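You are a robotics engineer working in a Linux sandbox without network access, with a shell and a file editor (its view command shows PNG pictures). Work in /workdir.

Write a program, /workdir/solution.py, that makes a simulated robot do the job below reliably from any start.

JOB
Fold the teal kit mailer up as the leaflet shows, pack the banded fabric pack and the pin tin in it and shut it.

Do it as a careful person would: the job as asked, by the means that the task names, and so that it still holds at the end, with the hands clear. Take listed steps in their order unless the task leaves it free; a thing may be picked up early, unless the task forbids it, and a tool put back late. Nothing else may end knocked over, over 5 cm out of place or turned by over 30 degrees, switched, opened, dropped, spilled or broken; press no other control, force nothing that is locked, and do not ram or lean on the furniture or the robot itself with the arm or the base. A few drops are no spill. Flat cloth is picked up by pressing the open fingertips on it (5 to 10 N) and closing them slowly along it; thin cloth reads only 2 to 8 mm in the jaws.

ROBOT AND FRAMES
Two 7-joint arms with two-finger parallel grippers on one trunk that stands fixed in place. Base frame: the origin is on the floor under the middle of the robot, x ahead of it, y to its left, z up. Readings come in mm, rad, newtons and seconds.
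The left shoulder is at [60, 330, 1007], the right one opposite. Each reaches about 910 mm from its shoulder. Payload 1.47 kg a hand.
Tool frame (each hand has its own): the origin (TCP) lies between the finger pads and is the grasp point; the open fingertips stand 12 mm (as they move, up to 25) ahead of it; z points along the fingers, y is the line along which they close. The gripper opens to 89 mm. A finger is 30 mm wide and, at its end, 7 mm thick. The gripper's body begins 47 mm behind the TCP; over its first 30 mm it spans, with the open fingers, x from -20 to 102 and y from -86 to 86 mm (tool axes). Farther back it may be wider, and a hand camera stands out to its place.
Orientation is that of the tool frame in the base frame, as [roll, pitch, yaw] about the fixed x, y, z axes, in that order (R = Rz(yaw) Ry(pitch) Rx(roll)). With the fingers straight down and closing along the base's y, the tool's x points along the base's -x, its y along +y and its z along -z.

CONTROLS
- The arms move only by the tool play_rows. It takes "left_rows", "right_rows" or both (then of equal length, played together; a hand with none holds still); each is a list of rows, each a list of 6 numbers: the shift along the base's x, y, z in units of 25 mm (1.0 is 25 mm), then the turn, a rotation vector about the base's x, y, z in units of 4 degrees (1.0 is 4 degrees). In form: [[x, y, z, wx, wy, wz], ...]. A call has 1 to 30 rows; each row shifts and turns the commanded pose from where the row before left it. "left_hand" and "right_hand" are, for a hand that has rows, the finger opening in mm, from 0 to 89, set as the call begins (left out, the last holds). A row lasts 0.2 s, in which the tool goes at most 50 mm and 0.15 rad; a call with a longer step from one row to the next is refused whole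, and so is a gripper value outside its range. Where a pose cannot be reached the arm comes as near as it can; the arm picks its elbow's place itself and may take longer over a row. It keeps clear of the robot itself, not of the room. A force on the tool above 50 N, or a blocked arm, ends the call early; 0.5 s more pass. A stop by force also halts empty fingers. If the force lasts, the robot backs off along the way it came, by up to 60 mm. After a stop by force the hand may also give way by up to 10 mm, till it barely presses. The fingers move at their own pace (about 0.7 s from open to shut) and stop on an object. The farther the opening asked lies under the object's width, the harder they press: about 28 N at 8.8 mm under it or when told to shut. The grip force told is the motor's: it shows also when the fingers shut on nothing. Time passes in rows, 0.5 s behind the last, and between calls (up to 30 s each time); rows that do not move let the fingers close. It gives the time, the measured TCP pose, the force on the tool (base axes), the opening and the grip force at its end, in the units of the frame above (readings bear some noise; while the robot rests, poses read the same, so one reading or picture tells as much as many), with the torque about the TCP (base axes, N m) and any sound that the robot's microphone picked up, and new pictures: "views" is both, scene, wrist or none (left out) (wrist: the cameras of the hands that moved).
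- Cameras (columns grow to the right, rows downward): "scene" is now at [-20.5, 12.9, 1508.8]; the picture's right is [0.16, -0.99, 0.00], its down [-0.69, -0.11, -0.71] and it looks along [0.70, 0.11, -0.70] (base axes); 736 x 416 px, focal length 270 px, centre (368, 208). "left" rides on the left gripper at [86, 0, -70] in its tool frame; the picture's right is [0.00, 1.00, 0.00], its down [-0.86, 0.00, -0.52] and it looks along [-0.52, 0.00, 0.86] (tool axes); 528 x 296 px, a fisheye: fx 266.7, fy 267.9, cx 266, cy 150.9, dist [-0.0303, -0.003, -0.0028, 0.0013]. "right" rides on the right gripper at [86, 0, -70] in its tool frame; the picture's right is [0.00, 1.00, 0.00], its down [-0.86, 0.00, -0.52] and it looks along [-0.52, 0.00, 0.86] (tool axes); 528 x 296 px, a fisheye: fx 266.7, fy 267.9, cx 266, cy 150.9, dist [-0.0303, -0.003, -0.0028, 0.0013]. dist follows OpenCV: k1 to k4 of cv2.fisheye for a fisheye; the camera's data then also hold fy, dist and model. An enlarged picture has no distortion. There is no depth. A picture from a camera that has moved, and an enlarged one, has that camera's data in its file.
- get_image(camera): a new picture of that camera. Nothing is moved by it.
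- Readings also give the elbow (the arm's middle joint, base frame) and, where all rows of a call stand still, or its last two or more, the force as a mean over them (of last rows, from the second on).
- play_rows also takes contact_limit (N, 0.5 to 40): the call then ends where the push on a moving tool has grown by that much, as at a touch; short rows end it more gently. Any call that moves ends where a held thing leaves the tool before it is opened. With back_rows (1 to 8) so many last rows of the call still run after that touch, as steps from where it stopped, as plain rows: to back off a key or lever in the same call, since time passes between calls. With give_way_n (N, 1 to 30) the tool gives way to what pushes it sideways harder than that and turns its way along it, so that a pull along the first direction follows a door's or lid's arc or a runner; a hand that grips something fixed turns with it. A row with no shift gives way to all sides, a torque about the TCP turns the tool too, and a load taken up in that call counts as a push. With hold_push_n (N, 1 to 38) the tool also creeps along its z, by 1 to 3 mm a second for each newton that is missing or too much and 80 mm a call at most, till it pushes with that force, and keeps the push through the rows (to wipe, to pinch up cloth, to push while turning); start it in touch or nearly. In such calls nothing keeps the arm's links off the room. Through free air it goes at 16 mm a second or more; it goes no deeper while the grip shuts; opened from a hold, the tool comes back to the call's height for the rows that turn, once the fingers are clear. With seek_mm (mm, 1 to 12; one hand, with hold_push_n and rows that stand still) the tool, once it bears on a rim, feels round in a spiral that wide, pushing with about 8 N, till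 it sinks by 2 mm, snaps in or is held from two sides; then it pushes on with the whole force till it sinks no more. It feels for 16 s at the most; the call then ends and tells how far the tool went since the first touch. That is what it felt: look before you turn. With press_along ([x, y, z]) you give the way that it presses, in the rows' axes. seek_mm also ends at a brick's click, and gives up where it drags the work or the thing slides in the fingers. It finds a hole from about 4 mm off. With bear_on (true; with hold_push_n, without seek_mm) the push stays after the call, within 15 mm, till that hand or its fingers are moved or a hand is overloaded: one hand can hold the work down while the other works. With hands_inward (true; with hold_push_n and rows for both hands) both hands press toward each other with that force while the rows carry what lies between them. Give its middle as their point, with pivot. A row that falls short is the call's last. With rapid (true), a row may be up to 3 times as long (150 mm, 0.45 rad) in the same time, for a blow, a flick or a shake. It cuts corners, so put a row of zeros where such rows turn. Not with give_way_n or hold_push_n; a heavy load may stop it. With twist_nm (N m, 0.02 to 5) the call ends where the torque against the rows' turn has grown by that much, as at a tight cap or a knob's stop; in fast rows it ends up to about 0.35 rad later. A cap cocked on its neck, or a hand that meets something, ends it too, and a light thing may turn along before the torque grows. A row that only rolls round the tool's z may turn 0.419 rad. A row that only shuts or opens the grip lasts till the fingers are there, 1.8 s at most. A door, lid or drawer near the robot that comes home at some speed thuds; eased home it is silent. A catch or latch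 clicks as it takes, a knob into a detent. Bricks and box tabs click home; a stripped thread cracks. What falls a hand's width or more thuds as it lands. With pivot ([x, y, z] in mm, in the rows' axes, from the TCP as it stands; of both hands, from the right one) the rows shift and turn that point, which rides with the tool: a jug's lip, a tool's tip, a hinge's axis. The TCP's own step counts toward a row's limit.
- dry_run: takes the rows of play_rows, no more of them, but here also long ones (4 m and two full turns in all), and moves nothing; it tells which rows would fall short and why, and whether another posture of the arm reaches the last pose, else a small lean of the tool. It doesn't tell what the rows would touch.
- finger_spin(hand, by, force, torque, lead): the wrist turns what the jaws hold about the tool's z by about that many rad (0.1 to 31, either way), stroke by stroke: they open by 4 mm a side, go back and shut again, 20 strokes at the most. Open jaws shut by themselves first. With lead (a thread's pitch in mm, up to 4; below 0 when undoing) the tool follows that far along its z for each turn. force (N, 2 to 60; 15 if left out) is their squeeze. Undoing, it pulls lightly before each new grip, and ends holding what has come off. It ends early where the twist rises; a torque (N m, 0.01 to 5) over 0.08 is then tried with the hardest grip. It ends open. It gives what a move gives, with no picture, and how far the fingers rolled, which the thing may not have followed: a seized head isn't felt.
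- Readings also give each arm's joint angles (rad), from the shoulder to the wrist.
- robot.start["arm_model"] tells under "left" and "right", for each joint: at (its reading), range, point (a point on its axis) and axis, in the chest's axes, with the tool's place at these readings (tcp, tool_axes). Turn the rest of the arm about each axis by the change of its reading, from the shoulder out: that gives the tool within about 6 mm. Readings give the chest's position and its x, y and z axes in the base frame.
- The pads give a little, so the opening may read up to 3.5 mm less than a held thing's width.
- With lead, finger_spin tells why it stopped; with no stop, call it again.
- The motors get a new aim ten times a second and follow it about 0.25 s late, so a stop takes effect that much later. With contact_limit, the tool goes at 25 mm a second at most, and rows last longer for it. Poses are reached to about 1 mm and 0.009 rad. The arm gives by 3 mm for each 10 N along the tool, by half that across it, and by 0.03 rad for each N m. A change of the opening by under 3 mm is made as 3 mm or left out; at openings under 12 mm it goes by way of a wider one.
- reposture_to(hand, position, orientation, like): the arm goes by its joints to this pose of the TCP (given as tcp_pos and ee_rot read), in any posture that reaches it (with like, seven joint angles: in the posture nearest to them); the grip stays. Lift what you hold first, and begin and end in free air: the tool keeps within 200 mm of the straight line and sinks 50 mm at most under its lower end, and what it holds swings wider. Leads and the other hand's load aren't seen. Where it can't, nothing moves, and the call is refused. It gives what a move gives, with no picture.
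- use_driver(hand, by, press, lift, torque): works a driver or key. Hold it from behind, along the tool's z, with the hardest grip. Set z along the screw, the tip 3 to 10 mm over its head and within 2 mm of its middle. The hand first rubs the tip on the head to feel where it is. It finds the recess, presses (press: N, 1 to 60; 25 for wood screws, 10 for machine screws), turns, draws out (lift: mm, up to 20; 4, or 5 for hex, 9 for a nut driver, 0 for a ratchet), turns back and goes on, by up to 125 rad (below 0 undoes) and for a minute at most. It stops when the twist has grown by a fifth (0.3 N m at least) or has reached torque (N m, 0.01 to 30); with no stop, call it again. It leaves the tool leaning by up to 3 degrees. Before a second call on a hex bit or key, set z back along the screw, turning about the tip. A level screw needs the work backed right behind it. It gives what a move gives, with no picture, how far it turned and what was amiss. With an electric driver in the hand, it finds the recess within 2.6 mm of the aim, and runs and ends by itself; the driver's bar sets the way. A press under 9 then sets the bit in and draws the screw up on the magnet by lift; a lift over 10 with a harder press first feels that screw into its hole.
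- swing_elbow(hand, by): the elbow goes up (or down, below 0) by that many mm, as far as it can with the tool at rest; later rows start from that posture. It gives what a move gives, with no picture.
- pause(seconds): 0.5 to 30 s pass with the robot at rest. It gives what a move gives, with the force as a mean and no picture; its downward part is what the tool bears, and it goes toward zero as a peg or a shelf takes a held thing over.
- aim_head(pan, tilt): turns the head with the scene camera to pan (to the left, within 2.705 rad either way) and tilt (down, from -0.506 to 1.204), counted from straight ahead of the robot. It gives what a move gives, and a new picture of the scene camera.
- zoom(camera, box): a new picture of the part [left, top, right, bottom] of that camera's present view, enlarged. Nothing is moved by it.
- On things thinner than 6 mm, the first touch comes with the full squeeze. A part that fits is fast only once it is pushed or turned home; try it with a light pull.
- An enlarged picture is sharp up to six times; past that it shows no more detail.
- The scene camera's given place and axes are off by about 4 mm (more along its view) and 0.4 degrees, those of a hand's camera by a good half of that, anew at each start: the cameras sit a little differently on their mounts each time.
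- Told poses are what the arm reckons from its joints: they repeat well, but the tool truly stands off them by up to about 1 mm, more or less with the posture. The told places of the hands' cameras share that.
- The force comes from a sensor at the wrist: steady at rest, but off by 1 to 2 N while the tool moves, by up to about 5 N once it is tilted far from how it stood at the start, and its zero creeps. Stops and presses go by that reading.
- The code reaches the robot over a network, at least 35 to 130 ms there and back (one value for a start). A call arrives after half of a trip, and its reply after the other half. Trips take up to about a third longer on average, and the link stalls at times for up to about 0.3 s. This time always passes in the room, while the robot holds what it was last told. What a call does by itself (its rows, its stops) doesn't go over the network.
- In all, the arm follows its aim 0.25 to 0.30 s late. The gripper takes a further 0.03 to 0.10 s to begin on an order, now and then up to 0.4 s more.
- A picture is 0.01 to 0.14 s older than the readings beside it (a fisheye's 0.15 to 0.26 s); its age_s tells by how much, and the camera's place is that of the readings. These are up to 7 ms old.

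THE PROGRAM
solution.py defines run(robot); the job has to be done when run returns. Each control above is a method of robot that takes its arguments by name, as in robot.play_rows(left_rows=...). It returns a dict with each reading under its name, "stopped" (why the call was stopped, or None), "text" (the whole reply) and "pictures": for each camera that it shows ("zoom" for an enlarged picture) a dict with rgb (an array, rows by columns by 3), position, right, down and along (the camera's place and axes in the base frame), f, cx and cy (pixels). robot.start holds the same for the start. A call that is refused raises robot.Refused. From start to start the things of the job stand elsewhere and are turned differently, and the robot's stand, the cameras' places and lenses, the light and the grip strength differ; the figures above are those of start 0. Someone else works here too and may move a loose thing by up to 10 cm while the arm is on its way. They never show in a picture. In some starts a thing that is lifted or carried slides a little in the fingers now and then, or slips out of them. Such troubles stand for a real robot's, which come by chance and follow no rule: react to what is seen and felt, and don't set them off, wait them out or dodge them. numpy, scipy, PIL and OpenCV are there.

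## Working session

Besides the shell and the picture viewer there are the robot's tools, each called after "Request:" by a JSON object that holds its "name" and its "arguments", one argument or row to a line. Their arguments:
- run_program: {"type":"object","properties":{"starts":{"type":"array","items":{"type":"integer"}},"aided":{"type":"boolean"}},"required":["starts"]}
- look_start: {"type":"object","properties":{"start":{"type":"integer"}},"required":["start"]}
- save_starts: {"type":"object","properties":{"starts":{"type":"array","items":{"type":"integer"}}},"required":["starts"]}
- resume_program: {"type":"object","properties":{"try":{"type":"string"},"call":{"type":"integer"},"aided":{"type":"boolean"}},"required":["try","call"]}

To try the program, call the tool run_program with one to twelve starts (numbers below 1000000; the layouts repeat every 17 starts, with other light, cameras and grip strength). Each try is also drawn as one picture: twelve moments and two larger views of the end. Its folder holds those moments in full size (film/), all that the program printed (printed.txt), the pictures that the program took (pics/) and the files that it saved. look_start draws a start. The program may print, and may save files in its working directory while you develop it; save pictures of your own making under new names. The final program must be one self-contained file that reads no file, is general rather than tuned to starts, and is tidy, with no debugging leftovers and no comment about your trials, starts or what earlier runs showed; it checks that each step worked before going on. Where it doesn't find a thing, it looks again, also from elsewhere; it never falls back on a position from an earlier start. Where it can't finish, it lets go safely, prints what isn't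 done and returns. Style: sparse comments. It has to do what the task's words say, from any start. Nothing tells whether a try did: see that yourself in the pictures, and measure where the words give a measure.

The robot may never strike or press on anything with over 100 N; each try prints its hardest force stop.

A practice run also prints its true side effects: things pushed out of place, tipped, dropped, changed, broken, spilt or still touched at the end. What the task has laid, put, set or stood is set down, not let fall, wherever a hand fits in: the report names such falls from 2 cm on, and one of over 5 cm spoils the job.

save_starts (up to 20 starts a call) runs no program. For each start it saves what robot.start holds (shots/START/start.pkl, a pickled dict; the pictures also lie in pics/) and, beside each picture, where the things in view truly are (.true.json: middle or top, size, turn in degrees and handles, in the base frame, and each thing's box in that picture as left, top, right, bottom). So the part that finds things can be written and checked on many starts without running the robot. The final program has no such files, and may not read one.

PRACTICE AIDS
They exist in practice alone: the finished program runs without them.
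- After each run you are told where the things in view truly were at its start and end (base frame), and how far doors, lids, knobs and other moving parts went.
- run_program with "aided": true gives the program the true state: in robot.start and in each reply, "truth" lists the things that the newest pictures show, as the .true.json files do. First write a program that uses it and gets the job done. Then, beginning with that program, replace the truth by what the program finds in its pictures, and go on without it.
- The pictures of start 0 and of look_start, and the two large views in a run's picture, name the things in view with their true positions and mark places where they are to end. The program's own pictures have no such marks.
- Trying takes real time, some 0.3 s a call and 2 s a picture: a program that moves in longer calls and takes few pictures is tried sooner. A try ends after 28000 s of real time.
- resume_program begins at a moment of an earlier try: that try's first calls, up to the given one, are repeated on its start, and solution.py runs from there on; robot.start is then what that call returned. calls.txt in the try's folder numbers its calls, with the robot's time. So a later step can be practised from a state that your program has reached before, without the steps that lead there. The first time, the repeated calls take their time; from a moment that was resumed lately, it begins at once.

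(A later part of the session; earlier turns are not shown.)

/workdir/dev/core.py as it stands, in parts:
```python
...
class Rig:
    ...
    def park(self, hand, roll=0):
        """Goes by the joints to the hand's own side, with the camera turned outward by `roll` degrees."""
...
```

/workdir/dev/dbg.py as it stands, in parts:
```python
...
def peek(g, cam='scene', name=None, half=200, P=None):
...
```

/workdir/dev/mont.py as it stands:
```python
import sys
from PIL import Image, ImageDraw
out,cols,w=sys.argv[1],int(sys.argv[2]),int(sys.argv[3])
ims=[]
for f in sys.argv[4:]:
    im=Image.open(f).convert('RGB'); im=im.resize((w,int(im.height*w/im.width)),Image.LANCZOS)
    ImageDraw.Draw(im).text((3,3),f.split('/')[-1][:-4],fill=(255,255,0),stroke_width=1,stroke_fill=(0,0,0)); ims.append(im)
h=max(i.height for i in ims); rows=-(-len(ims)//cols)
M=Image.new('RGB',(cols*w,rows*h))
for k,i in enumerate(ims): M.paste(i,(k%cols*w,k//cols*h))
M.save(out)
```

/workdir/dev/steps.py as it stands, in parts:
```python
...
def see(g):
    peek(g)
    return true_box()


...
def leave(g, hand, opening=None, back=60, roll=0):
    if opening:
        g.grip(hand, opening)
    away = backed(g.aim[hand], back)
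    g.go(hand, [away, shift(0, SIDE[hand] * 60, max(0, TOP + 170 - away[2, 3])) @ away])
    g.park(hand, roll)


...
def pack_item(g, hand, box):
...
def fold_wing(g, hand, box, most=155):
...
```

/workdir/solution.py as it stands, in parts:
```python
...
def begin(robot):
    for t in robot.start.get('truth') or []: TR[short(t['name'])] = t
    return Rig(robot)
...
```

```bash
cd /workdir; cat dev/steps.py; cat dev/mk.sh; cat dev/clear.py; cat dev/ov.py
```

```text
def top_view(pic, xs, ys, z):
    P = np.stack(np.broadcast_arrays(xs[:, None], ys[None], z), -1)
    q = project_(pic, P.reshape(-1, 3)).reshape(len(xs), len(ys), 2).astype(np.float32)
    return cv2.remap(pic['rgb'], q - .5, None, cv2.INTER_LINEAR)


def table_edge(pic):
    xs, ys = np.arange(300., 520), np.arange(-450., 450, 3)
    shade = np.log(top_view(pic, xs, ys, TOP)[..., 0] + 5.)
    rise = np.median(shade[6:] - shade[:-6], axis=1)
    last = np.flatnonzero(rise > .4 * rise.max())[-1]
    return xs[last - 5 + np.argmax(rise[last - 5:last + 1])] + 3


def see(g):
    peek(g)
    return true_box()


def yaw(T):
    return np.degrees(np.arctan2(T[1, 0], T[0, 0]))


def slide_blank(g, goal):
    middle = vec(35, 0, 0)
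    for stroke in range(12):
        box = see(g)
        c, off = apply(box, middle), yaw(goal @ inv(box))
        way = apply(goal, middle) - c
        print('  off', round(off, 1), way)
        if abs(off) < 3 and abs(way[0]) < 5 and abs(way[1]) < 15:
            return box
        off = np.clip(off, -25, 25)
        way *= min(1, 60 / np.linalg.norm(way))
        paths = {}
        for h, s in SIDE.items():
            spots = [c + k * way + apply(turn(Z, k * off), s * 90 * Y) for k in np.linspace(-.5, 1.5, 9)]
            paths[h] = [tool(p + (CARD + 1) * Z, vec(.35, -.3 * s, -1), X, (0, 0, 29)) for p in spots]
        g.move({h: [shift(z=60) @ p[0], shift(z=4) @ p[0]] for h, p in paths.items()}, grip={L: 0, R: 0})
        g.move({h: g.aim[h] for h in SIDE}, rest=5, hold_push_n=8, press_along=[0, 0, -1])
        for h in SIDE:
            g.aim[h] = paths[h][0]
        g.move({h: p[1:] for h, p in paths.items()}, step=10, hold_push_n=8, press_along=[0, 0, -1])
        g.aim.update({h: g.pose(h) for h in SIDE})
        g.move({h: [shift(z=50) @ g.aim[h]] for h in SIDE})
        print('  asked', off, way)


def hold_down(g, hand, pose, newtons=18):
    g.go(hand, [shift(z=50) @ pose, shift(z=5) @ pose], grip=0)
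    g.press(hand, newtons, shift(x=-4) @ g.aim[hand], step=1, rest=5, bear_on=True)


def front_push(angle, r=50):
    point = apply(panel_pose('front', {'front': angle}), (-HALF_DEEP - r, -45, 0))
    return tool(point, vec(.55, .65, -1), X, (15, 0, 24.6))


FINGERTIP = np.array([(x, y, 24.6) for x in (-15, 15) for y in (-4.5, 4.5)]
                     + [(x, y, 17) for x in (-11, 11) for y in (-13, 13)])


def against(point, normal, along, camera):
    """Pose of the shut fingers, their tip over `point` and just touching the face with this outward normal."""
    T = tool(point, along, camera, tip(0) * Z)
    return shift(*-normal * ((apply(T, FINGERTIP) - point) @ normal).min()) @ T


def front_grip(hand, wall=85, v=45, lean=22):
    grip = tool(vec(-HALF_DEEP - 45, v, MID), vec(cos(lean), -sin(lean), 0), Y)
    return sided(panel_pose('front', {'front': wall}) @ grip, hand)


def wing_hold(back):
    slant = np.interp(back, [0, 38, 70], [-10, 12, 20])
    return panel_pose('lid', {'back': back}) @ tool(vec(190, 112, MID), vec(-sin(slant), -cos(slant), 0), -X)


def ear_push(hand, end, angle):
    back = end == 'back'
    wall = np.interp(angle, [-35, 20, 90, 155], [72, 88, 88, 76]) if back else 86
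    ear = panel_pose(f'left {end} ear', {end: wall, f'left {end} ear': angle})
    point = apply(ear, ((HALF_DEEP + (np.interp(angle, [-30, 40], [28, 18]) if back else 22)) * (1 if back else -1), 85 + np.interp(angle, [0, 50, 100, 155], [36, 31, 36, 40]), 0))
    along = vec(np.interp(angle, [-30, 0, 60, 155], [-.1, .1, .2, .35]), np.interp(angle, [60, 120], [-1.3, -.8]), -1) if back else vec(0, -.6, -1)
    return sided(against(point, -ear[:3, 2], along, -X), hand)


def backed(pose, mm):
    return pose @ shift(z=-mm)


def leave(g, hand, opening=None, back=60, roll=0):
    if opening:
        g.grip(hand, opening)
    away = backed(g.aim[hand], back)
    g.go(hand, [away, shift(0, SIDE[hand] * 60, max(0, TOP + 170 - away[2, 3])) @ away])
    g.park(hand, roll)


def take_front(g, hand, box, wall=83):
    pose = box @ front_grip(hand, wall)
    g.park(hand, 90)
    g.go(hand, [backed(pose, 130), backed(pose, 55)], grip=40)
    g.go(hand, pose, step=15)
    g.grip(hand, 0)


def fold_back(g, box, home):
    g.park(L, 140)
    take_front(g, R, box)
    hold = front_grip(R, 83)
    g.go(R, home @ hold, step=12)
    peek(g)
    hinge = (-HALF_DEEP, 0, MID)
    rolled = lambda k: home @ turn(X, 20 * k, (0, -220, 0))
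    wing = lambda k: rolled(k) @ turn(Y, 26 * k - 20, hinge) @ wing_hold(0)
    g.go(R, [rolled(k) @ hold for k in span(0, 1, .1)], step=10)
    peek(g, name='rolled')
    g.go(L, [shift(-40, 0, 50) @ backed(wing(1), 110), backed(wing(1), 60)], grip=55)
    g.go(L, wing(1), step=15)
    peek(g, 'left', name='wingL')
    print('wing', g.grip(L, 0), g.force(L))
    g.grip(L, 14)
    ks = span(1, 0, .07)
    g.move({R: [rolled(k) @ hold for k in ks], L: [wing(k) for k in ks]}, step=20)
    peek(g, name='lowered')
    g.move({}, grip={L: 22, R: 40}, rest=3)
    base = home @ sided(tool(vec(5, 20, CARD), vec(.1, -.3, -1), Y, (0, 0, 28)), R)
    g.go(R, [backed(g.aim[R], 70), shift(z=75) @ base])
    g.go(R, shift(-4, 0, 35) @ base, grip=0)
    g.go(R, shift(z=4) @ base, step=5)
    g.press(R, 15, rest=5, bear_on=True)
    peek(g, name='pressed')
    g.go(L, [home @ wing_hold(a) for a in [*span(33, 82, 5), *span(82, 42, 5)]], step=15)
    peek(g)
    side = home @ sided(tool(vec(0, 175, CARD), vec(0, -.5, -1), Y, (0, 0, 29)), R)
    g.go(R, [shift(z=90) @ base, shift(z=90) @ side])
    hold_down(g, R, side)
    peek(g)
    g.go(L, [home @ wing_hold(a) for a in span(42, 146, 5)], grip=14, step=15, rest=3)
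    g.go(L, [home @ wing_hold(a) for a in span(146, 76, 5)], step=20)
    leave(g, L, 40, 80)
    crease_back(g, see(g))


def crease_back(g, box):
    start = box @ back_push(68)
    g.go(L, [shift(0, 120, 60) @ start, shift(0, 90, 0) @ start], grip=0)
    g.go(L, start, step=20)
    g.go(L, [box @ back_push(a) for a in span(68, 136, 7)], step=12)
    g.press(L, 26, rest=14)
    peek(g)
    g.wait(30)
    peek(g); print(g.force(L), g.force(R))
    crease_back2(g, box)


def crease_back2(g, box):
    print('aim', g.aim[L][:3, 3], g.pose(L)[:3, 3])
    g.go(L, shift(8, 0, 24) @ g.aim[L], step=8)
    print('aim', g.aim[L][:3, 3], g.pose(L)[:3, 3], g.force(L), g.force(R)); peek(g)
    g.aim[L] = g.pose(L)
    g.go(L, [box @ back_push(a) for a in span(125, 68, 7)], step=15)
    peek(g); print(g.force(R))
    g.go(L, shift(0, 100, 40) @ g.aim[L])
    leave(g, R, back=40)
    peek(g, name='backdone')


def fold_ears(g, hand, box):
    g.park(hand, 140)
    for end in ('back', 'front'):
        first = -35 if end == 'back' else -18
        start = box @ ear_push(hand, end, first)
        g.go(hand, [backed(start, 130), backed(start, 50)], grip=0)
        g.go(hand, start, step=20)
        g.go(hand, [box @ ear_push(hand, end, a) for a in span(first, 155, 9)], step=12, rest=3)
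        peek(g, name=hand + end); print(g.force(hand))
        g.go(hand, [box @ ear_push(hand, end, a) for a in span(155, 110, 15)], step=12)
        g.go(hand, shift(0, SIDE[hand] * 30, 90) @ g.aim[hand], step=20)
        peek(g)


def roll_push(hand, fold, opening):
    """Pose whose inward finger bears on the inner wall when the side's three creases add up to `fold`."""
    rolled = max(0, fold - 90) / 2
    wall = panel_pose('left inner', {'left outer': min(fold, 90), 'left top': rolled, 'left inner': rolled})
    point = apply(wall, (np.interp(fold, [30, 100], [-32, 0]), 158.2 + np.interp(fold, [90, 180, 245, 250, 270], [40, 40, 55, 56, 50]), 0))
    lean = np.interp(fold, [20, 90, 180, 225], [50, 25, 18, 0])
    twist = np.interp(fold, [25, 90, 180, 215], [80, 20, 10, 0])
    T = shift(*point) @ turn(Y, np.interp(fold, [18, 50], [-25, 0])) @ turn(X, -lean) @ tool(0 * Z, -Z, vec(-cos(twist), -sin(twist), 0), (0, -opening / 2, tip(opening)))
    finger = apply(T, FINGERTIP.clip((-99, -99, 0), (99, 0, 99)) + (0, -opening / 2, tip(opening) - tip(0)))
    return sided(shift(*-wall[:3, 2] * ((finger - point) @ wall[:3, 2]).max()) @ T, hand)


def roll_side(g, hand, box):
    holder = OTHER[hand]
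    hold = box @ front_grip(holder, 88)
    g.park(hand, -100)
    near = shift(x=-68)
    g.go(holder, near @ hold, step=15)
    start = near @ box @ roll_push(hand, -5, 0)
    out = shift(*SIDE[hand] * 50 * box[:3, 1])
    g.go(hand, [shift(z=120) @ out @ start, out @ start], grip=0)
    g.go(hand, start, step=20)
    peek(g, name='under')
    g.go(hand, [near @ box @ roll_push(hand, a, 0) for a in span(-5, 20, 6)], step=15)
    peek(g)
    g.move({holder: hold, hand: box @ roll_push(hand, 20, 0)}, step=15)
    peek(g)
    g.go(hand, [box @ roll_push(hand, a, 0) for a in span(20, 92, 7)], step=15)
    peek(g, name='raised'); print(g.force(hand))
    g.go(hand, box @ roll_push(hand, 92, 54), grip=54, step=10)
    g.go(hand, [box @ roll_push(hand, a, 54) for a in span(92, 180, 8)], step=10)
    peek(g, name='level'); print(g.force(hand))
    for fold, opening in ((205, 52), (225, 47), (240, 40), (250, 31)):
        g.go(hand, box @ roll_push(hand, fold, opening), grip=opening, step=4)
    peek(g)
    g.go(hand, box @ roll_push(hand, 270, 10), grip=0, step=3, rest=4)
    peek(g, name='pinched'); print(g.force(hand), g.width(hand), g.now[hand + '_gripper_force'])
    g.grip(hand, 26)
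    seat(g, hand, box)


def seat(g, hand, box):
    top = box @ sided(tool(vec(0, 84, HIGH + CARD), -Z, -X, tip(0) * Z), hand)
    g.go(hand, shift(z=18) @ top, step=20)
    g.grip(hand, 0)
    g.go(hand, shift(z=4) @ top, step=7)
    for n in (10, 20, 30):
        g.press(hand, n, rest=7); print(g.now['text'][-200:] if n == 30 else '')
        peek(g); print(g.force(hand), g.pose(hand)[:3, 3])
    g.go(hand, shift(z=60) @ g.aim[hand])
    g.aim[hand] = g.pose(hand)
    peek(g, name='seated')


def back_push(angle):
    wall = panel_pose('back', {'back': angle})
    off, lean, r = (np.interp(angle, [76, 135], k) for k in ([15, 50], [63, 55], [46, 38]))
    along = wall[:3, :3] @ vec(-cos(off) * cos(lean), -cos(off) * sin(lean), sin(off))
    return against(apply(wall, (HALF_DEEP + r, 66, 0)), -wall[:3, 2], along, X)


def right_back(g, box):
    start = box @ back_push(68)
    g.park(L)
    g.go(L, [shift(0, 120, 90) @ start, shift(0, 90, 50) @ start], grip=0)
    g.go(L, [shift(0, 90, 0) @ start, start], step=20)
    g.go(L, [box @ back_push(a) for a in span(68, 93, 5)], step=8, rest=2)
    peek(g)
    g.go(L, [start, shift(0, 90, 0) @ start, shift(0, 120, 90) @ start], step=20)
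    peek(g)


ITEMS = {L: ('pack', 100, 52, 32), R: ('tin', 62, 42, -40)}


def item_grip(width):
    return tool(6 * Z, vec(sin(9), 0, -cos(9)), -X, tip(width) * Z)


def see_item(g, hand):
    t = TR[ITEMS[hand][0]]
    return shift(*t['centre'][:2], TOP) @ turn(Z, t['yaw'])


def pack_item(g, hand, box):
    name, length, width, v = ITEMS[hand]
    s = SIDE[hand]
    item = see_item(g, hand)
    if (s * yaw(item) - 10) % 360 > 180:
        item = item @ turn(Z, 180)
    grip = item_grip(width)
    g.park(hand, -90)
    g.go(hand, [shift(z=130) @ item @ grip, shift(z=40) @ item @ grip], grip=width + 28)
    g.go(hand, item @ grip, step=12)
    print('width', g.grip(hand, width - 7), g.now[hand + '_gripper_force'])
    g.go(hand, shift(z=130) @ item @ grip, step=25)
    print('weight', g.force(hand))
    place = lambda u, h: box @ shift(u, v, CARD + h) @ turn(X, 10 * s, (0, -s * width / 2, 0)) @ grip
    side = box @ shift(-30, s * 220, 130)
    g.go(hand, [side @ turn(Z, s * 45) @ grip, box @ shift(-12, v, 130) @ grip, place(-8, 72)], step=30)
    peek(g, hand, name + '_over')
    g.go(hand, [place(6 if hand == L else 4, 70), place(4, 60), place(4, 6)], step=8)
    peek(g); print(g.force(hand))
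    print(g.go(hand, place(4, -3), step=2, contact_limit=3), g.pose(hand)[:3, 3], g.force(hand))
    g.aim[hand] = g.pose(hand)
    g.grip(hand, width + 7)
    g.go(hand, box @ shift(-8, -s * 10, 60) @ inv(box) @ g.aim[hand], step=15)
    g.go(hand, shift(-20, 0, 100) @ g.aim[hand])
    g.park(hand, -90)
    peek(g, name=name + '_in'); print(TR[name])


def tuck_grip(hand, fold=0, lean=15):
    grip = tool(vec(234, 20, MID), vec(-cos(lean), -sin(lean), 0), Y, (15 * np.sign(lean), 0, tip(0)))
    return sided(panel_pose('tuck', {'back': 89, 'tuck': fold}) @ grip, hand)


def wing_push(hand, angle):
    wing = panel_pose('left wing', {'back': 89, 'left wing': angle})
    point = apply(wing, (184, 77.3 + np.interp(angle, [0, 50, 100, 160], [34, 30, 32, 38]), 0))
    return sided(against(point, -wing[:3, 2], vec(np.interp(angle, [-15, 60, 160], [-.25, 0, .3]), -1, -.45), X), hand)


def fold_wing(g, hand, box, most=155):
    holder = OTHER[hand]
    hold = box @ tuck_grip(holder)
    g.park(holder, 90)
    g.go(holder, [shift(z=110) @ hold, backed(hold, 65)], grip=55)
    g.go(holder, hold, step=20)
    print('tuck', g.grip(holder, 0))
    g.go(holder, shift(z=-1.5) @ hold, rest=1)
    g.park(hand)
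    start = box @ wing_push(hand, -18)
    g.go(hand, [backed(start, 130), backed(start, 50)], grip=0)
    g.go(hand, start, step=20)
    peek(g); print(g.force(holder))
    g.go(hand, [box @ wing_push(hand, a) for a in span(-18, most, 9)], step=12, rest=3)
    peek(g, name=hand + 'wing'); print(g.force(hand), g.force(holder))
    g.go(hand, [box @ wing_push(hand, a) for a in span(most, 60, 12)], step=12)
    g.go(hand, backed(g.aim[hand], 100))
    peek(g)
#!/bin/bash
cd /workdir/dev; cat core.py dbg.py steps.py - > /workdir/solution.py
from core import *
import pickle
np.set_printoptions(precision=1, suppress=True, linewidth=200)
class Arm:
    def __init__(self, start, hand):
        m, chest = start['arm_model'][hand], np.array(start['chest position'])
        self.at, self.range = np.array(m['at']), np.array(m['range'])
        self.points, self.axes = np.array(m['point']) + chest, np.array(m['axis'])
        self.tool = shift(*(m['tcp'] + chest))
        self.tool[:3, :3] = np.array(m['tool_axes']).T
        self.easy = vec(.3 * SIDE[hand], .4, -.6 * SIDE[hand], 1.9, 0, 1., 0)

    def forward(self, q):
        T, points, axes = np.eye(4), [], []
        for p, a, d in zip(self.points, self.axes, q - self.at):
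            points.append(apply(T, p))
            axes.append(T[:3, :3] @ a)
            T = T @ turn(a, np.degrees(d), p)
        return T @ self.tool, np.array(points), np.array(axes)

    def solve(self, goal, q, relax=0):
        for i in range(relax + 25):
            T, points, axes = self.forward(q)
            e = np.r_[(goal - T)[:3, 3] / 300, rotvec(goal[:3, :3] @ T[:3, :3].T)]
            if i >= relax and np.linalg.norm(e) < 5e-4:
                break
            J = np.vstack([np.cross(axes, T[:3, 3] - points).T / 300, axes.T])
            K = J.T @ inv(J @ J.T + 1e-4 * np.eye(6))
            d = K @ e
            if i < relax:
                d += .3 * (np.eye(7) - K @ J) @ ((self.easy - q) * vec(1, 1, 1, 0, 1, .3, .1))
            q = np.clip(q + d * min(1, .3 / np.abs(d).max()), self.range[:, 0] + .03, self.range[:, 1] - .03)
        return q, np.linalg.norm(e)

    def follow(self, q, path):
        """Least room to a joint's end along the path; below 0 where it is out of reach."""
        room = 1.
        for goal in path:
            q, e = self.solve(goal, q)
            room = min(room, (q - self.range[:, 0]).min(), (self.range[:, 1] - q).min(), 1 - 200 * e)
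        return room

    def posture(self, path):
        found = []
        for roll in (0, 2, -2):
            q, e = self.solve(path[0], np.r_[self.easy[:6], roll], 30)
            cost = np.linalg.norm((q - self.easy) * vec(1, 1, 1, 0, 1, .3, .2))
            found.append((cost - 10 * min(.5, self.follow(q, path)), q))
        return min(found, key=lambda f: f[0])[1]


def dense(start, path, step=60, angle=.2):
    out = []
    for goal in path:
        n, d, w = between(start, goal, step, angle)
        for _ in range(n):
            start = start.copy()
            start[:3, :3] = cv2.Rodrigues(w)[0] @ start[:3, :3]
            start[:3, 3] += d
            out.append(start)
    return out


START = pickle.load(open('/workdir/shots/0/start.pkl', 'rb'))
ARM = {h: Arm(START, h) for h in SIDE}
def boxpts(x, y, z, d=5):
    g = [np.linspace(a, b, max(2, int(abs(b-a)/d)+1)) for a, b in (x, y, z)]
    P = np.stack(np.meshgrid(*g, indexing='ij'), -1)
    m = np.ones(P.shape[:3], bool); m[1:-1, 1:-1, 1:-1] = False
    return P[m]
def gripper(w):
    t = tip(w); dz = t-24.6; o = {}
    def two(P): return np.r_[P, P*[1, -1, 1]]
    o['pad'] = two(np.r_[boxpts((-15, 15), (w/2, w/2+4.5), (t-8, t), 2.5), boxpts((-15, 15), (w/2, w/2+6.5), (t-40, t-4), 3)])
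    o['finger'] = two(np.r_[boxpts((-10, 10), (w/2+6, w/2+13), (-28+dz, 17+dz), 3), boxpts((-15, 15), (w/2+3, w/2+15), (-28+dz, -16+dz), 3)])
    e = np.interp(w, [0, 45, 89], [52, 72, 86])
    o['link'] = two(np.concatenate([boxpts((-15, 15), (w/2+15+(e-w/2-15)*k-4, w/2+15+(e-w/2-15)*k), (-50*k+(1-k)*(-30+dz), -38*k+(1-k)*(-18+dz))) for k in np.linspace(0, 1, 9)]))
    o['body'] = np.r_[boxpts((-22, 22), (-52, 52), (-80, -47)), boxpts((-37, 37), (-52, 52), (-160, -80), 7)]
    o['sidebox'] = boxpts((-57, -32), (-25, 25), (-122, -80))
    o['camera'] = np.r_[boxpts((75, 110), (-13, 13), (-102, -65)), boxpts((37, 80), (-13, 13), (-125, -100))]
    a = np.radians(np.arange(0, 360, 10))
    o['wrist'] = np.concatenate([np.c_[55*np.cos(a), 55*np.sin(a), 0*a+z] for z in range(-160, -301, -10)])
    return o
def polydist(P, poly):
    poly = np.array(poly, float); a = poly; b = np.roll(poly, -1, 0); d = b-a
    t = np.clip(((P[:, None]-a)*d).sum(2)/np.maximum((d*d).sum(1), 1e-9), 0, 1)
    dist = np.linalg.norm(P[:, None]-a-t[..., None]*d, axis=2).min(1)
    cr = ((a[:, 1] > P[:, None, 1]) != (b[:, 1] > P[:, None, 1])) & (P[:, None, 0] < a[:, 0]+(P[:, None, 1]-a[:, 1])*d[:, 0]/np.where(d[:, 1] == 0, 1e-9, d[:, 1]))
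    return np.where(cr.sum(1) % 2 == 1, 0, dist)
def clearance(T, w, folds, lim=8, box=np.eye(4), edge=-1e9, skip=()):
    """T in the table frame (z=0 top); list of (part, panel, gap)"""
    out = []
    for part, P in gripper(w).items():
        Q = apply(T, P)
        m = Q[:, 0] > edge
        if m.any() and Q[m, 2].min() < lim: out.append((part, 'table', round(Q[m, 2].min(), 1)))
        for n, (_, _, _, poly) in PANELS.items():
            if n in skip: continue
            q = apply(inv(box@panel_pose(n, folds)), Q); near = np.abs(q[:, 2]-MID) < lim+MID
            if not near.any(): continue
            q = q[near]; d = (np.hypot(polydist(q[:, :2], poly), q[:, 2]-MID)-MID).min()
            if d < lim: out.append((part, n, round(d, 1)))
    return ' '.join(f'{a}/{b}:{c}' for a, b, c in out)
def apart(T1, w1, T2, w2):
    from scipy.spatial import cKDTree
    A, B = (apply(T, np.concatenate(list(gripper(w).values()))) for T, w in ((T1, w1), (T2, w2)))
    return round(cKDTree(A).query(B)[0].min(), 1)
def joints(h, path, show=6):
    a = ARM[h]; P = [path[0]]+dense(path[0], path[1:]); q = a.posture(P); print(h, 'room', round(a.follow(q, P), 2))
    for i, T in enumerate(P):
        q, e = a.solve(T, q)
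        if i % max(1, len(P)//show) == 0 or i == len(P)-1: print('   ', np.round(q, 1), round(e, 3), 'wrist', a.forward(q)[1][4].round(), 'elbow', a.forward(q)[1][3].round())
from core import *
import json,sys
from PIL import Image
def load(f):
    p=json.load(open(f+'.json')); p['rgb']=np.array(Image.open(f+'.png').convert('RGB')); return p
def project(pic, P):
    d = np.atleast_2d(P) - np.array(pic['position'])
    c = d @ np.array([pic['right'], pic['down'], pic['along']]).T
    if pic.get('model') == 'fisheye':
        r = np.hypot(c[:,0], c[:,1]); t = np.arctan2(r, c[:,2]); k = pic['dist']
        td = t*(1+k[0]*t**2+k[1]*t**4+k[2]*t**6+k[3]*t**8)
        return np.c_[pic['cx']+pic['f']*td*c[:,0]/r, pic['cy']+pic['fy']*td*c[:,1]/r]
    return np.c_[pic['cx']+pic['f']*c[:,0]/c[:,2], pic['cy']+pic.get('fy',pic['f'])*c[:,1]/c[:,2]]
def overlay(pic,box,folds,col=(255,0,0),im=None,names=None):
    im=pic['rgb'].copy() if im is None else im
    for n,(_,_,_,o) in PANELS.items():
        if names and n not in names: continue
        P=apply(box@panel_pose(n,folds),[(u,v,MID) for u,v in o])
        cv2.polylines(im,[np.round((project(pic,P)-.5)*16).astype(np.int32)],True,col,1,cv2.LINE_AA,4)
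    return im
```

```bash
cd /workdir; ls runs | tail -20; ls runs/034_start4 runs/034_start4/film; tail -30 runs/034_start4/printed.txt; ls shots/4 shots/4/pics; cat shots/4/pics/*scene*.true.json | head -c 5000
```

```text
016_start0
017_start0
018_start0
019_start0
019_start4
020_start4
021_start4
022_start4
023_start4
024_start4
025_start4
026_start4
027_start4
028_start4
029_start4
030_start4
031_start4
032_start4
033_start4
034_start4
runs/034_start4:
calls.txt
film
film.png
level.png
pics
pinched.png
printed.txt
raised.png
seated.png
solution.py
tray.png
under.png

runs/034_start4/film:
00_593s.png
01_593s.png
02_624s.png
03_624s.png
04_626s.png
05_626s.png
06_659s.png
07_659s.png
08_696s.png
09_696s.png
10_708s.png
11_708s.png
        back~ left wing 88
    under box [404.0, 2.0, 742.0] -90.0 tilt 1 bac=88 fro=89 lbear=90 lfear=90 linn=87 lout=90 ltop=93 rfear=82 rout=2
     box [405.0, 0.0, 743.0] -90.0 tilt 1 bac=88 fro=89 lbear=90 lfear=90 linn=87 lout=90 ltop=93 rfear=82 rinn=7 rout=15 rtop=8
     box [473.0, 0.0, 743.0] -90.0 tilt 1 bac=88 fro=89 lbear=90 lfear=90 linn=87 lout=90 ltop=93 rfear=82 rinn=7 rout=14 rtop=8
    raised box [472.0, 0.0, 742.0] -90.0 tilt 0 fro=88 lbear=90 lfear=90 linn=87 lout=90 ltop=93 rbear=89 rfear=89 rinn=5 rout=85 rtop=6
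[ 0.2 -1.5  0.3]
    level box [473.0, 0.0, 742.0] -90.0 tilt 0 fro=88 lbear=90 lfear=90 linn=87 lout=90 ltop=93 rbear=90 rfear=90 rinn=12 rout=90 rtop=71
[-0.5 -1.7  2.3]
     box [472.0, 0.0, 742.0] -90.0 tilt 0 bac=88 fro=88 lbear=90 lfear=90 linn=87 lout=90 ltop=93 rbear=90 rfear=90 rinn=58 rout=90 rtop=99
    pinched box [472.0, 1.0, 742.0] -90.0 tilt 0 fro=88 lbear=90 lfear=90 linn=87 lout=90 ltop=92 rbear=90 rfear=90 rinn=106 rout=90 rtop=74
[ 1.5 -3.2  2.5] 9.2 22.4
#48 t691 r p[473.  -82.7 830.5] F[-2.3 -3.  10.1] w0.0 
     heard: click, click

     box [472.0, 0.0, 742.0] -90.0 tilt 0 fro=88 lbear=90 lfear=90 linn=87 lout=90 ltop=92 rbear=90 rfear=90 rinn=97 rout=90 rtop=82
[-2.3 -3.  10.1] [473.  -82.7 830.5]

     box [472.0, 0.0, 742.0] -90.0 tilt 0 fro=88 lbear=90 lfear=90 linn=87 lout=90 ltop=92 rbear=90 rfear=90 rinn=88 rout=90 rtop=92
[-3.2 -6.2 20.8] [473.  -82.  829.6]
ht joints allow a turn about the tool's z of: [5.411, -1.222]
chest position: [-0.7, 0.0, 1006.9]
chest axes: [[1.0, 0.0, 0.0005], [0.0, 1.0, 0.0], [-0.0005, 0.0, 1.0]]
head pan, tilt: [-0.005, 0.874]
     box [472.0, 0.0, 742.0] -90.0 tilt 0 fro=88 lbear=90 lfear=90 linn=87 lout=90 ltop=92 rbear=90 rfear=90 rinn=86 rout=90 rtop=94
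[-5.  -7.5 29.7] [473.  -81.9 829.4]
    seated box [472.0, 0.0, 742.0] -90.0 tilt 0 fro=88 lbear=90 lfear=90 linn=87 lout=90 ltop=92 rfear=90 rinn=86 rout=90 rtop=93
        back~ lid 89
CALL 60
    tray box [472.0, 0.0, 741.0] -90.0 tilt 0 lbear=90 lfear=90 linn=87 lout=90 ltop=92 rbear=90 rfear=90 rinn=86 rout=90 rtop=93
        back~ left wing 89
shots/4:
pics
start.pkl

shots/4/pics:
000_left.json
000_left.png
000_left.true.json
000_right.json
000_right.png
000_right.true.json
000_scene.json
000_scene.png
000_scene.true.json
{"time_s": 0.0, "things": [{"name": "teal kit mailer", "centre": [630.0, -135.0, 741.0], "size": [176.0, 113.0, 3.0], "yaw": 17.0, "tilt": 0, "foot_top_z": [740.0, 743.0], "box": [385, 183, 434, 227]}, {"name": "banded fabric pack", "centre": [552.0, 222.0, 749.0], "size": [100.0, 52.0, 18.0], "yaw": -69.0, "tilt": 0, "foot_top_z": [740.0, 758.0], "box": [285, 210, 318, 232]}, {"name": "teal kit mailer inside", "top": [628.0, -132.0, 743.0], "size": [132.0, 86.0], "yaw": 17.0}, {"name": "pin tin", "centre": [632.0, -372.0, 749.0], "size": [62.0, 42.0, 18.0], "yaw": -121.0, "tilt": 0, "foot_top_z": [740.0, 758.0], "box": [466, 194, 488, 211]}, {"name": "teal kit mailer left lid wing", "centre": [483.0, 3.0, 741.0], "handles": [[458.0, 7.0, 741.0]], "moves": "turns", "axis": [-0.29, 0.96, 0.0], "pivot": [506.0, 8.0, 741.0], "now": 0.0, "shut_open": [90.0, 0.0], "box": [352, 230, 382, 250]}, {"name": "teal kit mailer tuck flap", "centre": [555.0, 111.0, 741.0], "handles": [[550.0, 130.0, 741.0]], "moves": "turns", "axis": [0.96, 0.29, 0.0], "pivot": [563.0, 84.0, 741.0], "now": -0.0, "shut_open": [90.0, 0.0], "box": [324, 204, 349, 240]}, {"name": "teal kit mailer lid", "centre": [579.0, 32.0, 741.0], "moves": "turns", "axis": [0.96, 0.29, 0.0], "pivot":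 [595.0, -21.0, 741.0], "now": -0.0, "shut_open": [90.0, 0.0], "box": [339, 196, 383, 238]}, {"name": "teal kit mailer left inner wall", "centre": [448.0, -190.0, 741.0], "handles": [[426.0, -197.0, 741.0]], "moves": "turns", "axis": [-0.29, 0.96, 0.0], "pivot": [478.0, -181.0, 741.0], "now": 0.0, "shut_open": [90.0, 0.0], "box": [411, 236, 451, 261]}, {"name": "teal kit mailer left wall top", "centre": [481.0, -180.0, 741.0], "moves": "turns", "axis": [-0.29, 0.96, 0.0], "pivot": [485.0, -179.0, 741.0], "now": 0.0, "shut_open": [90.0, 0.0], "box": [411, 235, 442, 245]}, {"name": "teal kit mailer left outer wall", "centre": [515.0, -170.0, 741.0], "moves": "turns", "axis": [-0.29, 0.96, 0.0], "pivot": [545.0, -161.0, 741.0], "now": -0.0, "shut_open": [90.0, 0.0], "box": [402, 220, 443, 244]}, {"name": "teal kit mailer left back ear", "centre": [499.0, -84.0, 741.0], "handles": [[482.0, -94.0, 741.0]], "moves": "turns", "axis": [-0.29, 0.96, 0.0], "pivot": [523.0, -75.0, 741.0], "now": 0.0, "shut_open": [90.0, 0.0], "box": [384, 227, 406, 244]}, {"name": "teal kit mailer left front ear", "centre": [549.0, -250.0, 741.0], "handles": [[529.0, -252.0, 741.0]], "moves": "turns", "axis": [-0.29, 0.96, 0.0], "pivot": [574.0, -245.0, 741.0], "now": -0.0, "shut_open": [90.0, 0.0], "box": [435, 215, 454, 231]}, {"name": "teal kit mailer back wall", "centre": [604.0, -51.0, 741.0], "moves": "turns", "axis": [0.96, 0.29, 0.0], "pivot": [613.0, -81.0, 741.0], "now": -0.0, "shut_open": [90.0, 0.0], "box": [368, 190, 402, 232]}, {"name": "teal kit mailer right lid wing", "centre": [675.0, 61.0, 741.0], "handles": [[694.0, 78.0, 741.0]], "moves": "turns", "axis": [0.29, -0.96, 0.0], "pivot": [653.0, 52.0, 741.0], "now": 0.0, "shut_open": [90.0, 0.0], "box": [341, 188, 368, 202]}, {"name":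 "teal kit mailer right back ear", "centre": [710.0, -21.0, 741.0], "handles": [[730.0, -19.0, 741.0]], "moves": "turns", "axis": [0.29, -0.96, 0.0], "pivot": [685.0, -26.0, 741.0], "now": 0.0, "shut_open": [90.0, 0.0], "box": [367, 181, 384, 194]}, {"name": "teal kit mailer front wall", "centre": [655.0, -219.0, 741.0], "moves": "turns", "axis": [-0.96, -0.29, 0.0], "pivot": [646.0, -190.0, 741.0], "now": 0.0, "shut_open": [90.0, 0.0], "box": [414, 180, 451, 219]}]}
```

View /workdir/start0/pics/000_scene.png

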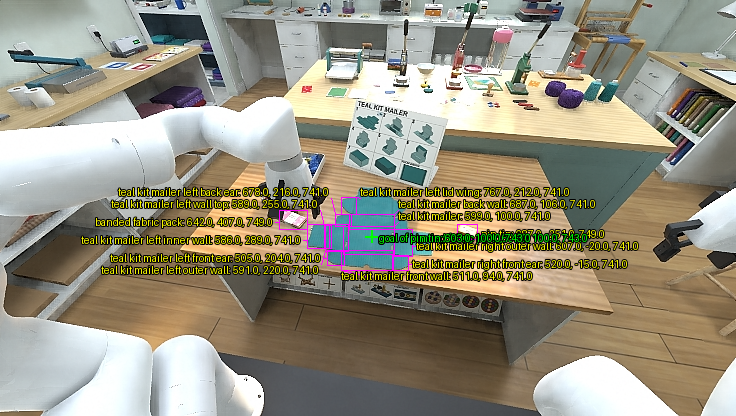

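```bash
cd /workdir; dev/mk.sh <<'EOF'
def run(robot):
    g = begin(robot)
    box = see(g)
    pack_item(g, L, box)
    box = see(g)
    pack_item(g, R, box)
    print('CALL', g.n)
EOF
sed -i 's/R: (.tin., 62, 42, -40)/R: ("tin", 62, 42, -38)/' dev/steps.py solution.py; grep -n ITEMS solution.py | head -2
```

```text
510:ITEMS = {L: ('pack', 100, 52, 32), R: ("tin", 62, 42, -38)}
518:    t = TR[ITEMS[hand][0]]
```

Request:
{"name": "resume_program", "arguments": {
  "try": "runs/034_start4",
  "call": 285,
  "aided": true
}}

```text
start 4: the program ran to its end; ended at 762 s after 32 calls; force stops 0; side effects: none; picture: runs/035_start4/film.png
truly, at the start (base frame, mm): teal kit mailer middle [630.0, -135.0, 741.0], turned 17.0 degrees; banded fabric pack middle [552.0, 222.0, 749.0], turned -69.0 degrees; teal kit mailer inside top [628.0, -132.0, 743.0], turned 17.0 degrees; pin tin middle [632.0, -372.0, 749.0], turned -121.0 degrees; teal kit mailer left lid wing middle [483.0, 3.0, 741.0], turned to 0.0 degrees (shut 90.0, open 0.0); teal kit mailer tuck flap middle [555.0, 111.0, 741.0], turned to -0.0 degrees (shut 90.0, open 0.0); teal kit mailer lid middle [579.0, 32.0, 741.0], turned to -0.0 degrees (shut 90.0, open 0.0); teal kit mailer left inner wall middle [448.0, -190.0, 741.0], turned to 0.0 degrees (shut 90.0, open 0.0); teal kit mailer left wall top middle [481.0, -180.0, 741.0], turned to 0.0 degrees (shut 90.0, open 0.0); teal kit mailer left outer wall middle [515.0, -170.0, 741.0], turned to -0.0 degrees (shut 90.0, open 0.0); teal kit mailer left back ear middle [499.0, -84.0, 741.0], turned to 0.0 degrees (shut 90.0, open 0.0); teal kit mailer left front ear middle [549.0, -250.0, 741.0], turned to -0.0 degrees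 (shut 90.0, open 0.0); teal kit mailer back wall middle [604.0, -51.0, 741.0], turned to -0.0 degrees (shut 90.0, open 0.0); teal kit mailer right lid wing middle [675.0, 61.0, 741.0], turned to 0.0 degrees (shut 90.0, open 0.0); teal kit mailer right back ear middle [710.0, -21.0, 741.0], turned to 0.0 degrees (shut 90.0, open 0.0); teal kit mailer front wall middle [655.0, -219.0, 741.0], turned to 0.0 degrees (shut 90.0, open 0.0)
truly, at the end (base frame, mm): teal kit mailer middle [473.0, 1.0, 741.0], turned -90.0 degrees; banded fabric pack middle [477.0, 32.0, 752.0], turned 180.0 degrees; teal kit mailer inside top [477.0, 0.0, 743.0], turned -90.0 degrees; pin tin middle [477.0, -35.0, 752.0], turned 0.0 degrees; teal kit mailer left lid wing middle [531.0, 100.0, 860.0], turned to 1.1 degrees (shut 90.0, open 0.0); teal kit mailer right lid wing middle [531.0, -100.0, 860.0], turned to 0.7 degrees (shut 90.0, open 0.0); teal kit mailer left wall top middle [474.0, 86.0, 804.0], turned to 92.5 degrees (shut 90.0, open 0.0); teal kit mailer right wall top middle [473.0, -85.0, 804.0], turned to 93.0 degrees (shut 90.0, open 0.0); teal kit mailer right front ear middle [441.0, -84.0, 772.0], turned to 89.5 degrees (shut 90.0, open 0.0); teal kit mailer left outer wall middle [474.0, 89.0, 773.0], turned to 89.6 degrees (shut 90.0, open 0.0); teal kit mailer right outer wall middle [473.0, -88.0, 773.0], turned to 89.6 degrees (shut 90.0, open 0.0); teal kit mailer left inner wall middle [474.0, 82.0, 773.0], turned to 86.9 degrees (shut 90.0, open 0.0); teal kit mailer right inner wall middle [473.0, -81.0, 773.0], turned to 86.4 degrees (shut 90.0, open 0.0); teal kit mailer tuck flap middle [532.0, 0.0, 942.0], turned to 0.1 degrees (shut 90.0, open 0.0);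 teal kit mailer lid middle [531.0, 0.0, 859.0], turned to 0.1 degrees (shut 90.0, open 0.0); red napkin middle [745.0, 374.0, 762.0], its own corners [[656.0, 460.0, 759.0], [655.0, 294.0, 744.0], [824.0, 294.0, 771.0], [820.0, 459.0, 779.0]], 42% lying open
truly, parts that move: teal kit mailer left lid wing turns from 90 (shut) to 0 (open) degrees: 0 at the start, 0 to 1.1 on the way, 1.1 at the end; teal kit mailer tuck flap turns from 90 (shut) to 0 (open) degrees: -0 at the start, -0 to 0.1 on the way, 0.1 at the end; teal kit mailer lid turns from 90 (shut) to 0 (open) degrees: -0 at the start, -0 to 0.2 on the way, 0.1 at the end; teal kit mailer left inner wall turns from 90 (shut) to 0 (open) degrees: 0 at the start, 0 to 103.3 on the way, 86.9 at the end; teal kit mailer left wall top turns from 90 (shut) to 0 (open) degrees: 0 at the start, 0 to 93.8 on the way, 92.5 at the end; teal kit mailer left outer wall turns from 90 (shut) to 0 (open) degrees: -0 at the start, -0 to 90.4 on the way, 89.6 at the end; teal kit mailer left back ear turns from 90 (shut) to 0 (open) degrees: 0 at the start, 0 to 90.1 on the way, 89.5 at the end; teal kit mailer left front ear turns from 90 (shut) to 0 (open) degrees: -0 at the start, -0 to 90.1 on the way, 89.5 at the end
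     box [472.0, 0.0, 741.0] -90.0 tilt 0 lbear=90 lfear=90 linn=87 lout=90 ltop=92 rbear=90 rfear=90 rinn=86 rout=90 rtop=93
        back~ left wing 89
width 52.0 13.7
weight [-0.2 -0.3 -0.2]
    pack_over box [472.0, 0.0, 741.0] -90.0 tilt 0 bac=89 fro=89 lbear=90 lfear=90 linn=87 lout=90 ltop=92 rinn=86 rtop=93
     box [473.0, 1.0, 741.0] -90.0 tilt 0 bac=89 fro=89 lbear=90 lfear=90 linn=87 lout=90 ltop=92 rfear=90 rinn=86 rout=90 rtop=93
[-0.1 -0.3 -0.1]
stopped in row 5 (left hand): the force on the tool changed by as much as was asked; the commanded pose now lies on the row's line, as far along as the tool got [473.1  27.4 775.4] [-0.5 -0.2  0.6]
    pack_in box [473.0, 1.0, 741.0] -90.0 tilt 0 lbear=90 lfear=90 linn=87 lout=90 ltop=92 rbear=90 rfear=90 rinn=86 rout=90 rtop=93
        back~ left wing 89
{'name': 'banded fabric pack', 'centre': [477.0, 32.0, 752.0], 'size': [100.0, 52.0, 18.0], 'yaw': 180.0, 'tilt': 0, 'foot_top_z': [743.0, 761.0]}
     box [473.0, 1.0, 741.0] -90.0 tilt 0 lbear=90 lfear=90 linn=87 lout=90 ltop=92 rbear=90 rfear=90 rinn=86 rout=90 rtop=93
        back~ left wing 89
width 42.0 21.2
weight [-0.2 -1.3  0. ]
    tin_over box [473.0, 1.0, 741.0] -90.0 tilt 0 bac=89 fro=89 lfear=90 linn=87 ltop=92 rfear=90 rinn=86 rout=90 rtop=93
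     box [473.0, 1.0, 741.0] -90.0 tilt 0 bac=89 fro=89 lfear=90 linn=87 lout=90 ltop=92 rfear=90 rinn=86 rout=90 rtop=93
[-0.1 -1.2  0.1]
stopped in row 5 (right hand): the force on the tool changed by as much as was asked; the commanded pose now lies on the row's line, as far along as the tool got [473.2 -31.5 775.6] [-0.3 -1.2  0.8]
    tin_in box [473.0, 1.0, 741.0] -90.0 tilt 0 lfear=90 linn=87 lout=90 ltop=92 rfear=90 rinn=86 rout=90 rtop=93
        back~ lid 89
{'name': 'pin tin', 'centre': [477.0, -35.0, 752.0], 'size': [62.0, 42.0, 18.0], 'yaw': 0.0, 'tilt': 0, 'foot_top_z': [743.0, 761.0]}
CALL 32
```

```bash
cd /workdir; tail -3 runs/035_start4/calls.txt; python3 dev/mont.py /tmp/m.png 2 1100 runs/035_start4/pack_over.png runs/035_start4/pack_in.png runs/035_start4/tin_over.png runs/035_start4/tin_in.png
```

```text
315 759.5 s play_rows
316 761.6 s reposture_to
317 761.7 s zoom
```

View /tmp/m.png

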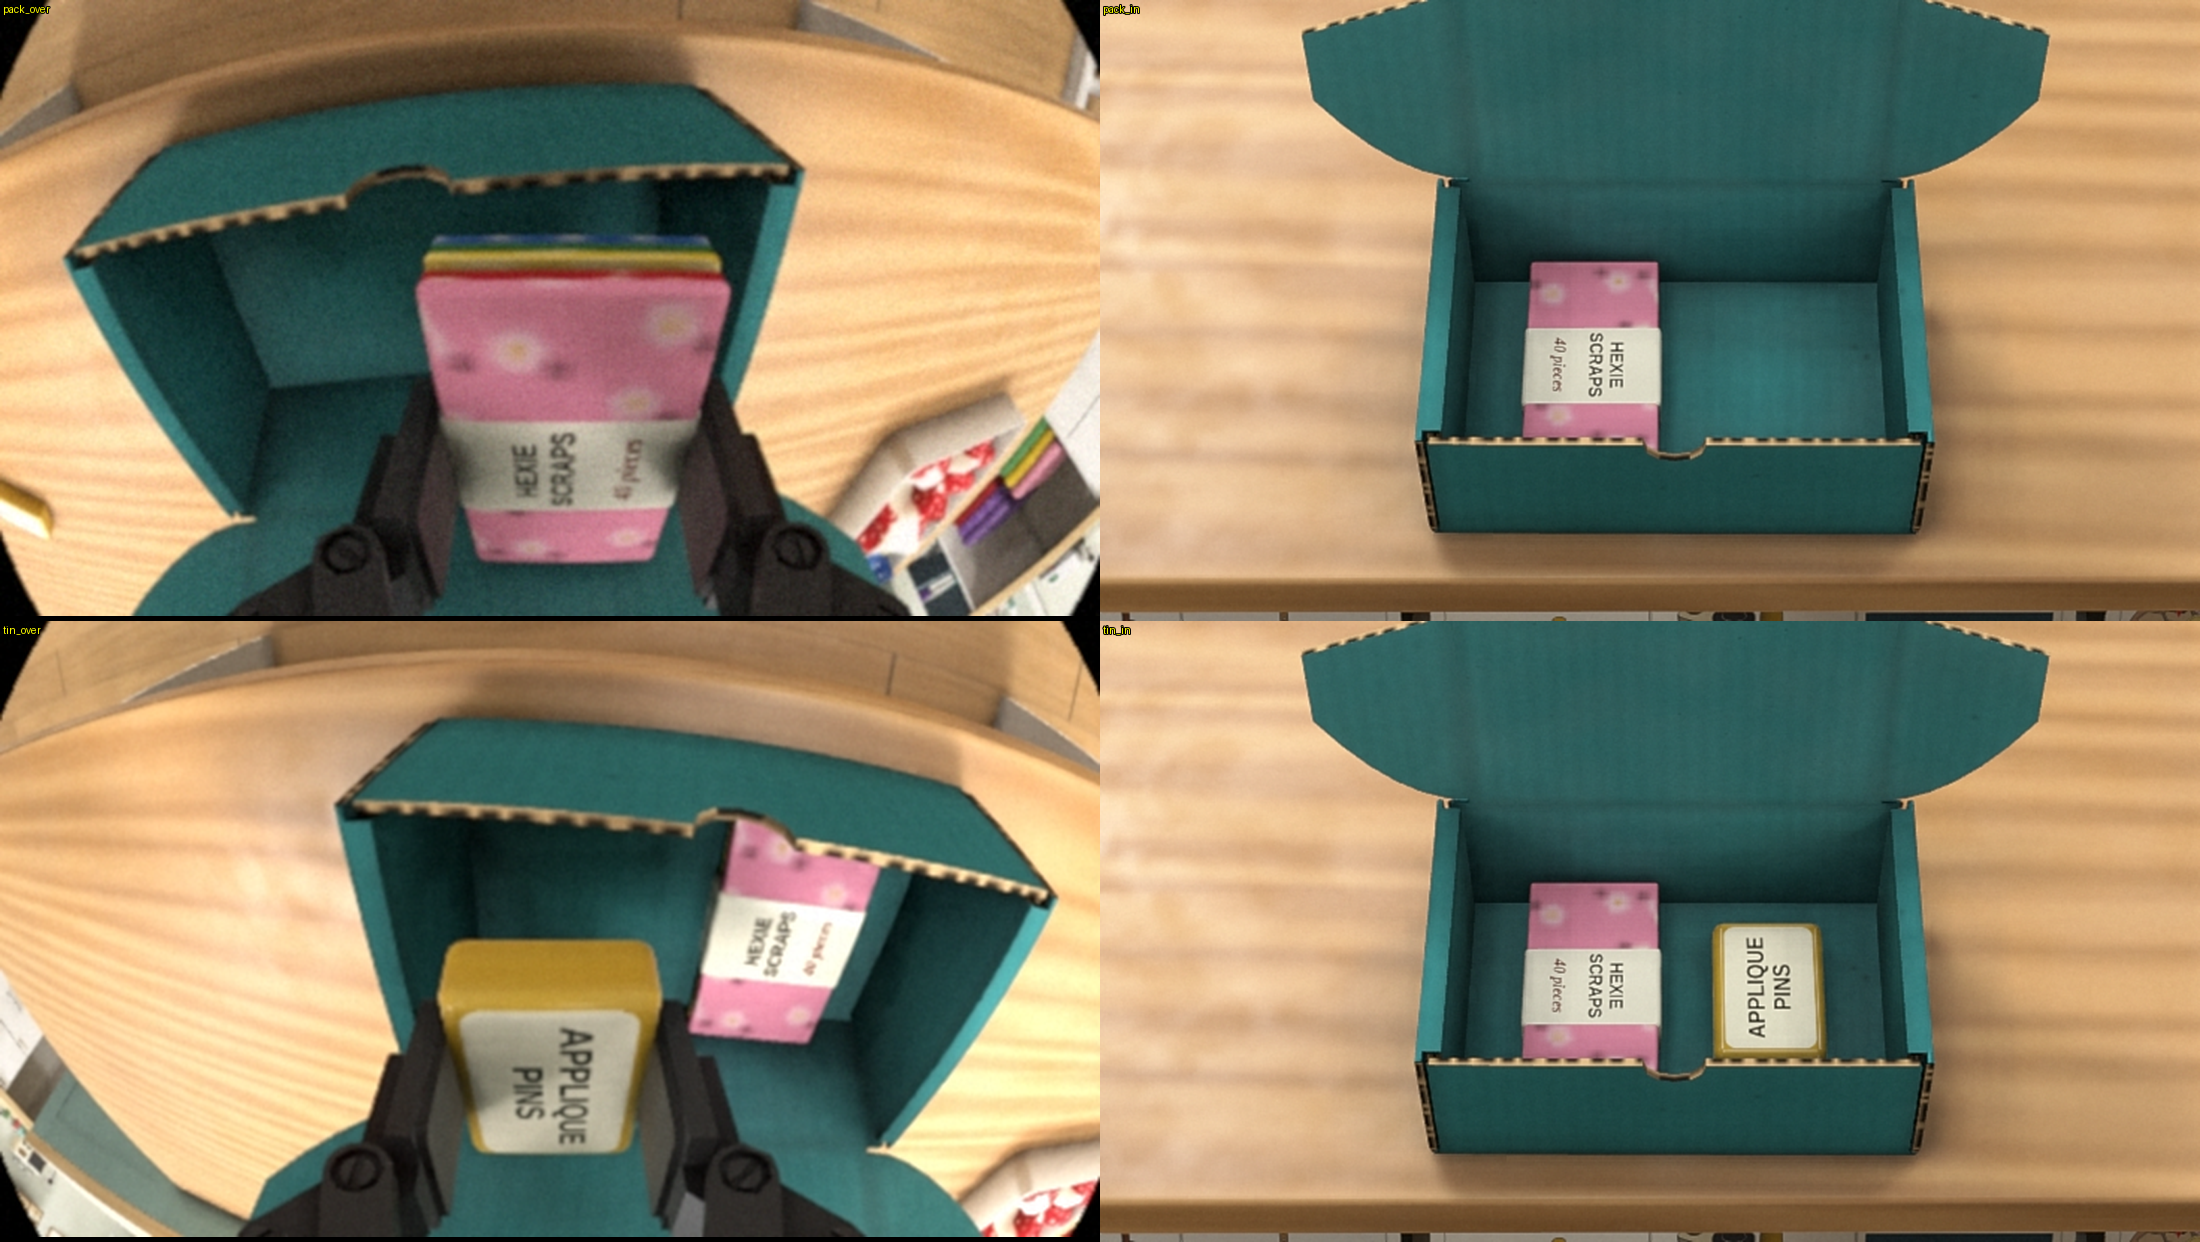

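```bash
cd /workdir; dev/mk.sh <<'EOF'
def run(robot):
    g = begin(robot)
    box = see(g)
    fold_wing(g, L, box)
    leave(g, R, 50, 70)
    g.park(L)
    box = see(g)
    fold_wing(g, R, box)
    print('CALL', g.n)
    leave(g, L, 50, 70)
    g.park(R)
    peek(g, name='wings')
    print('CALL', g.n)
EOF
```

```text
(no output)
```

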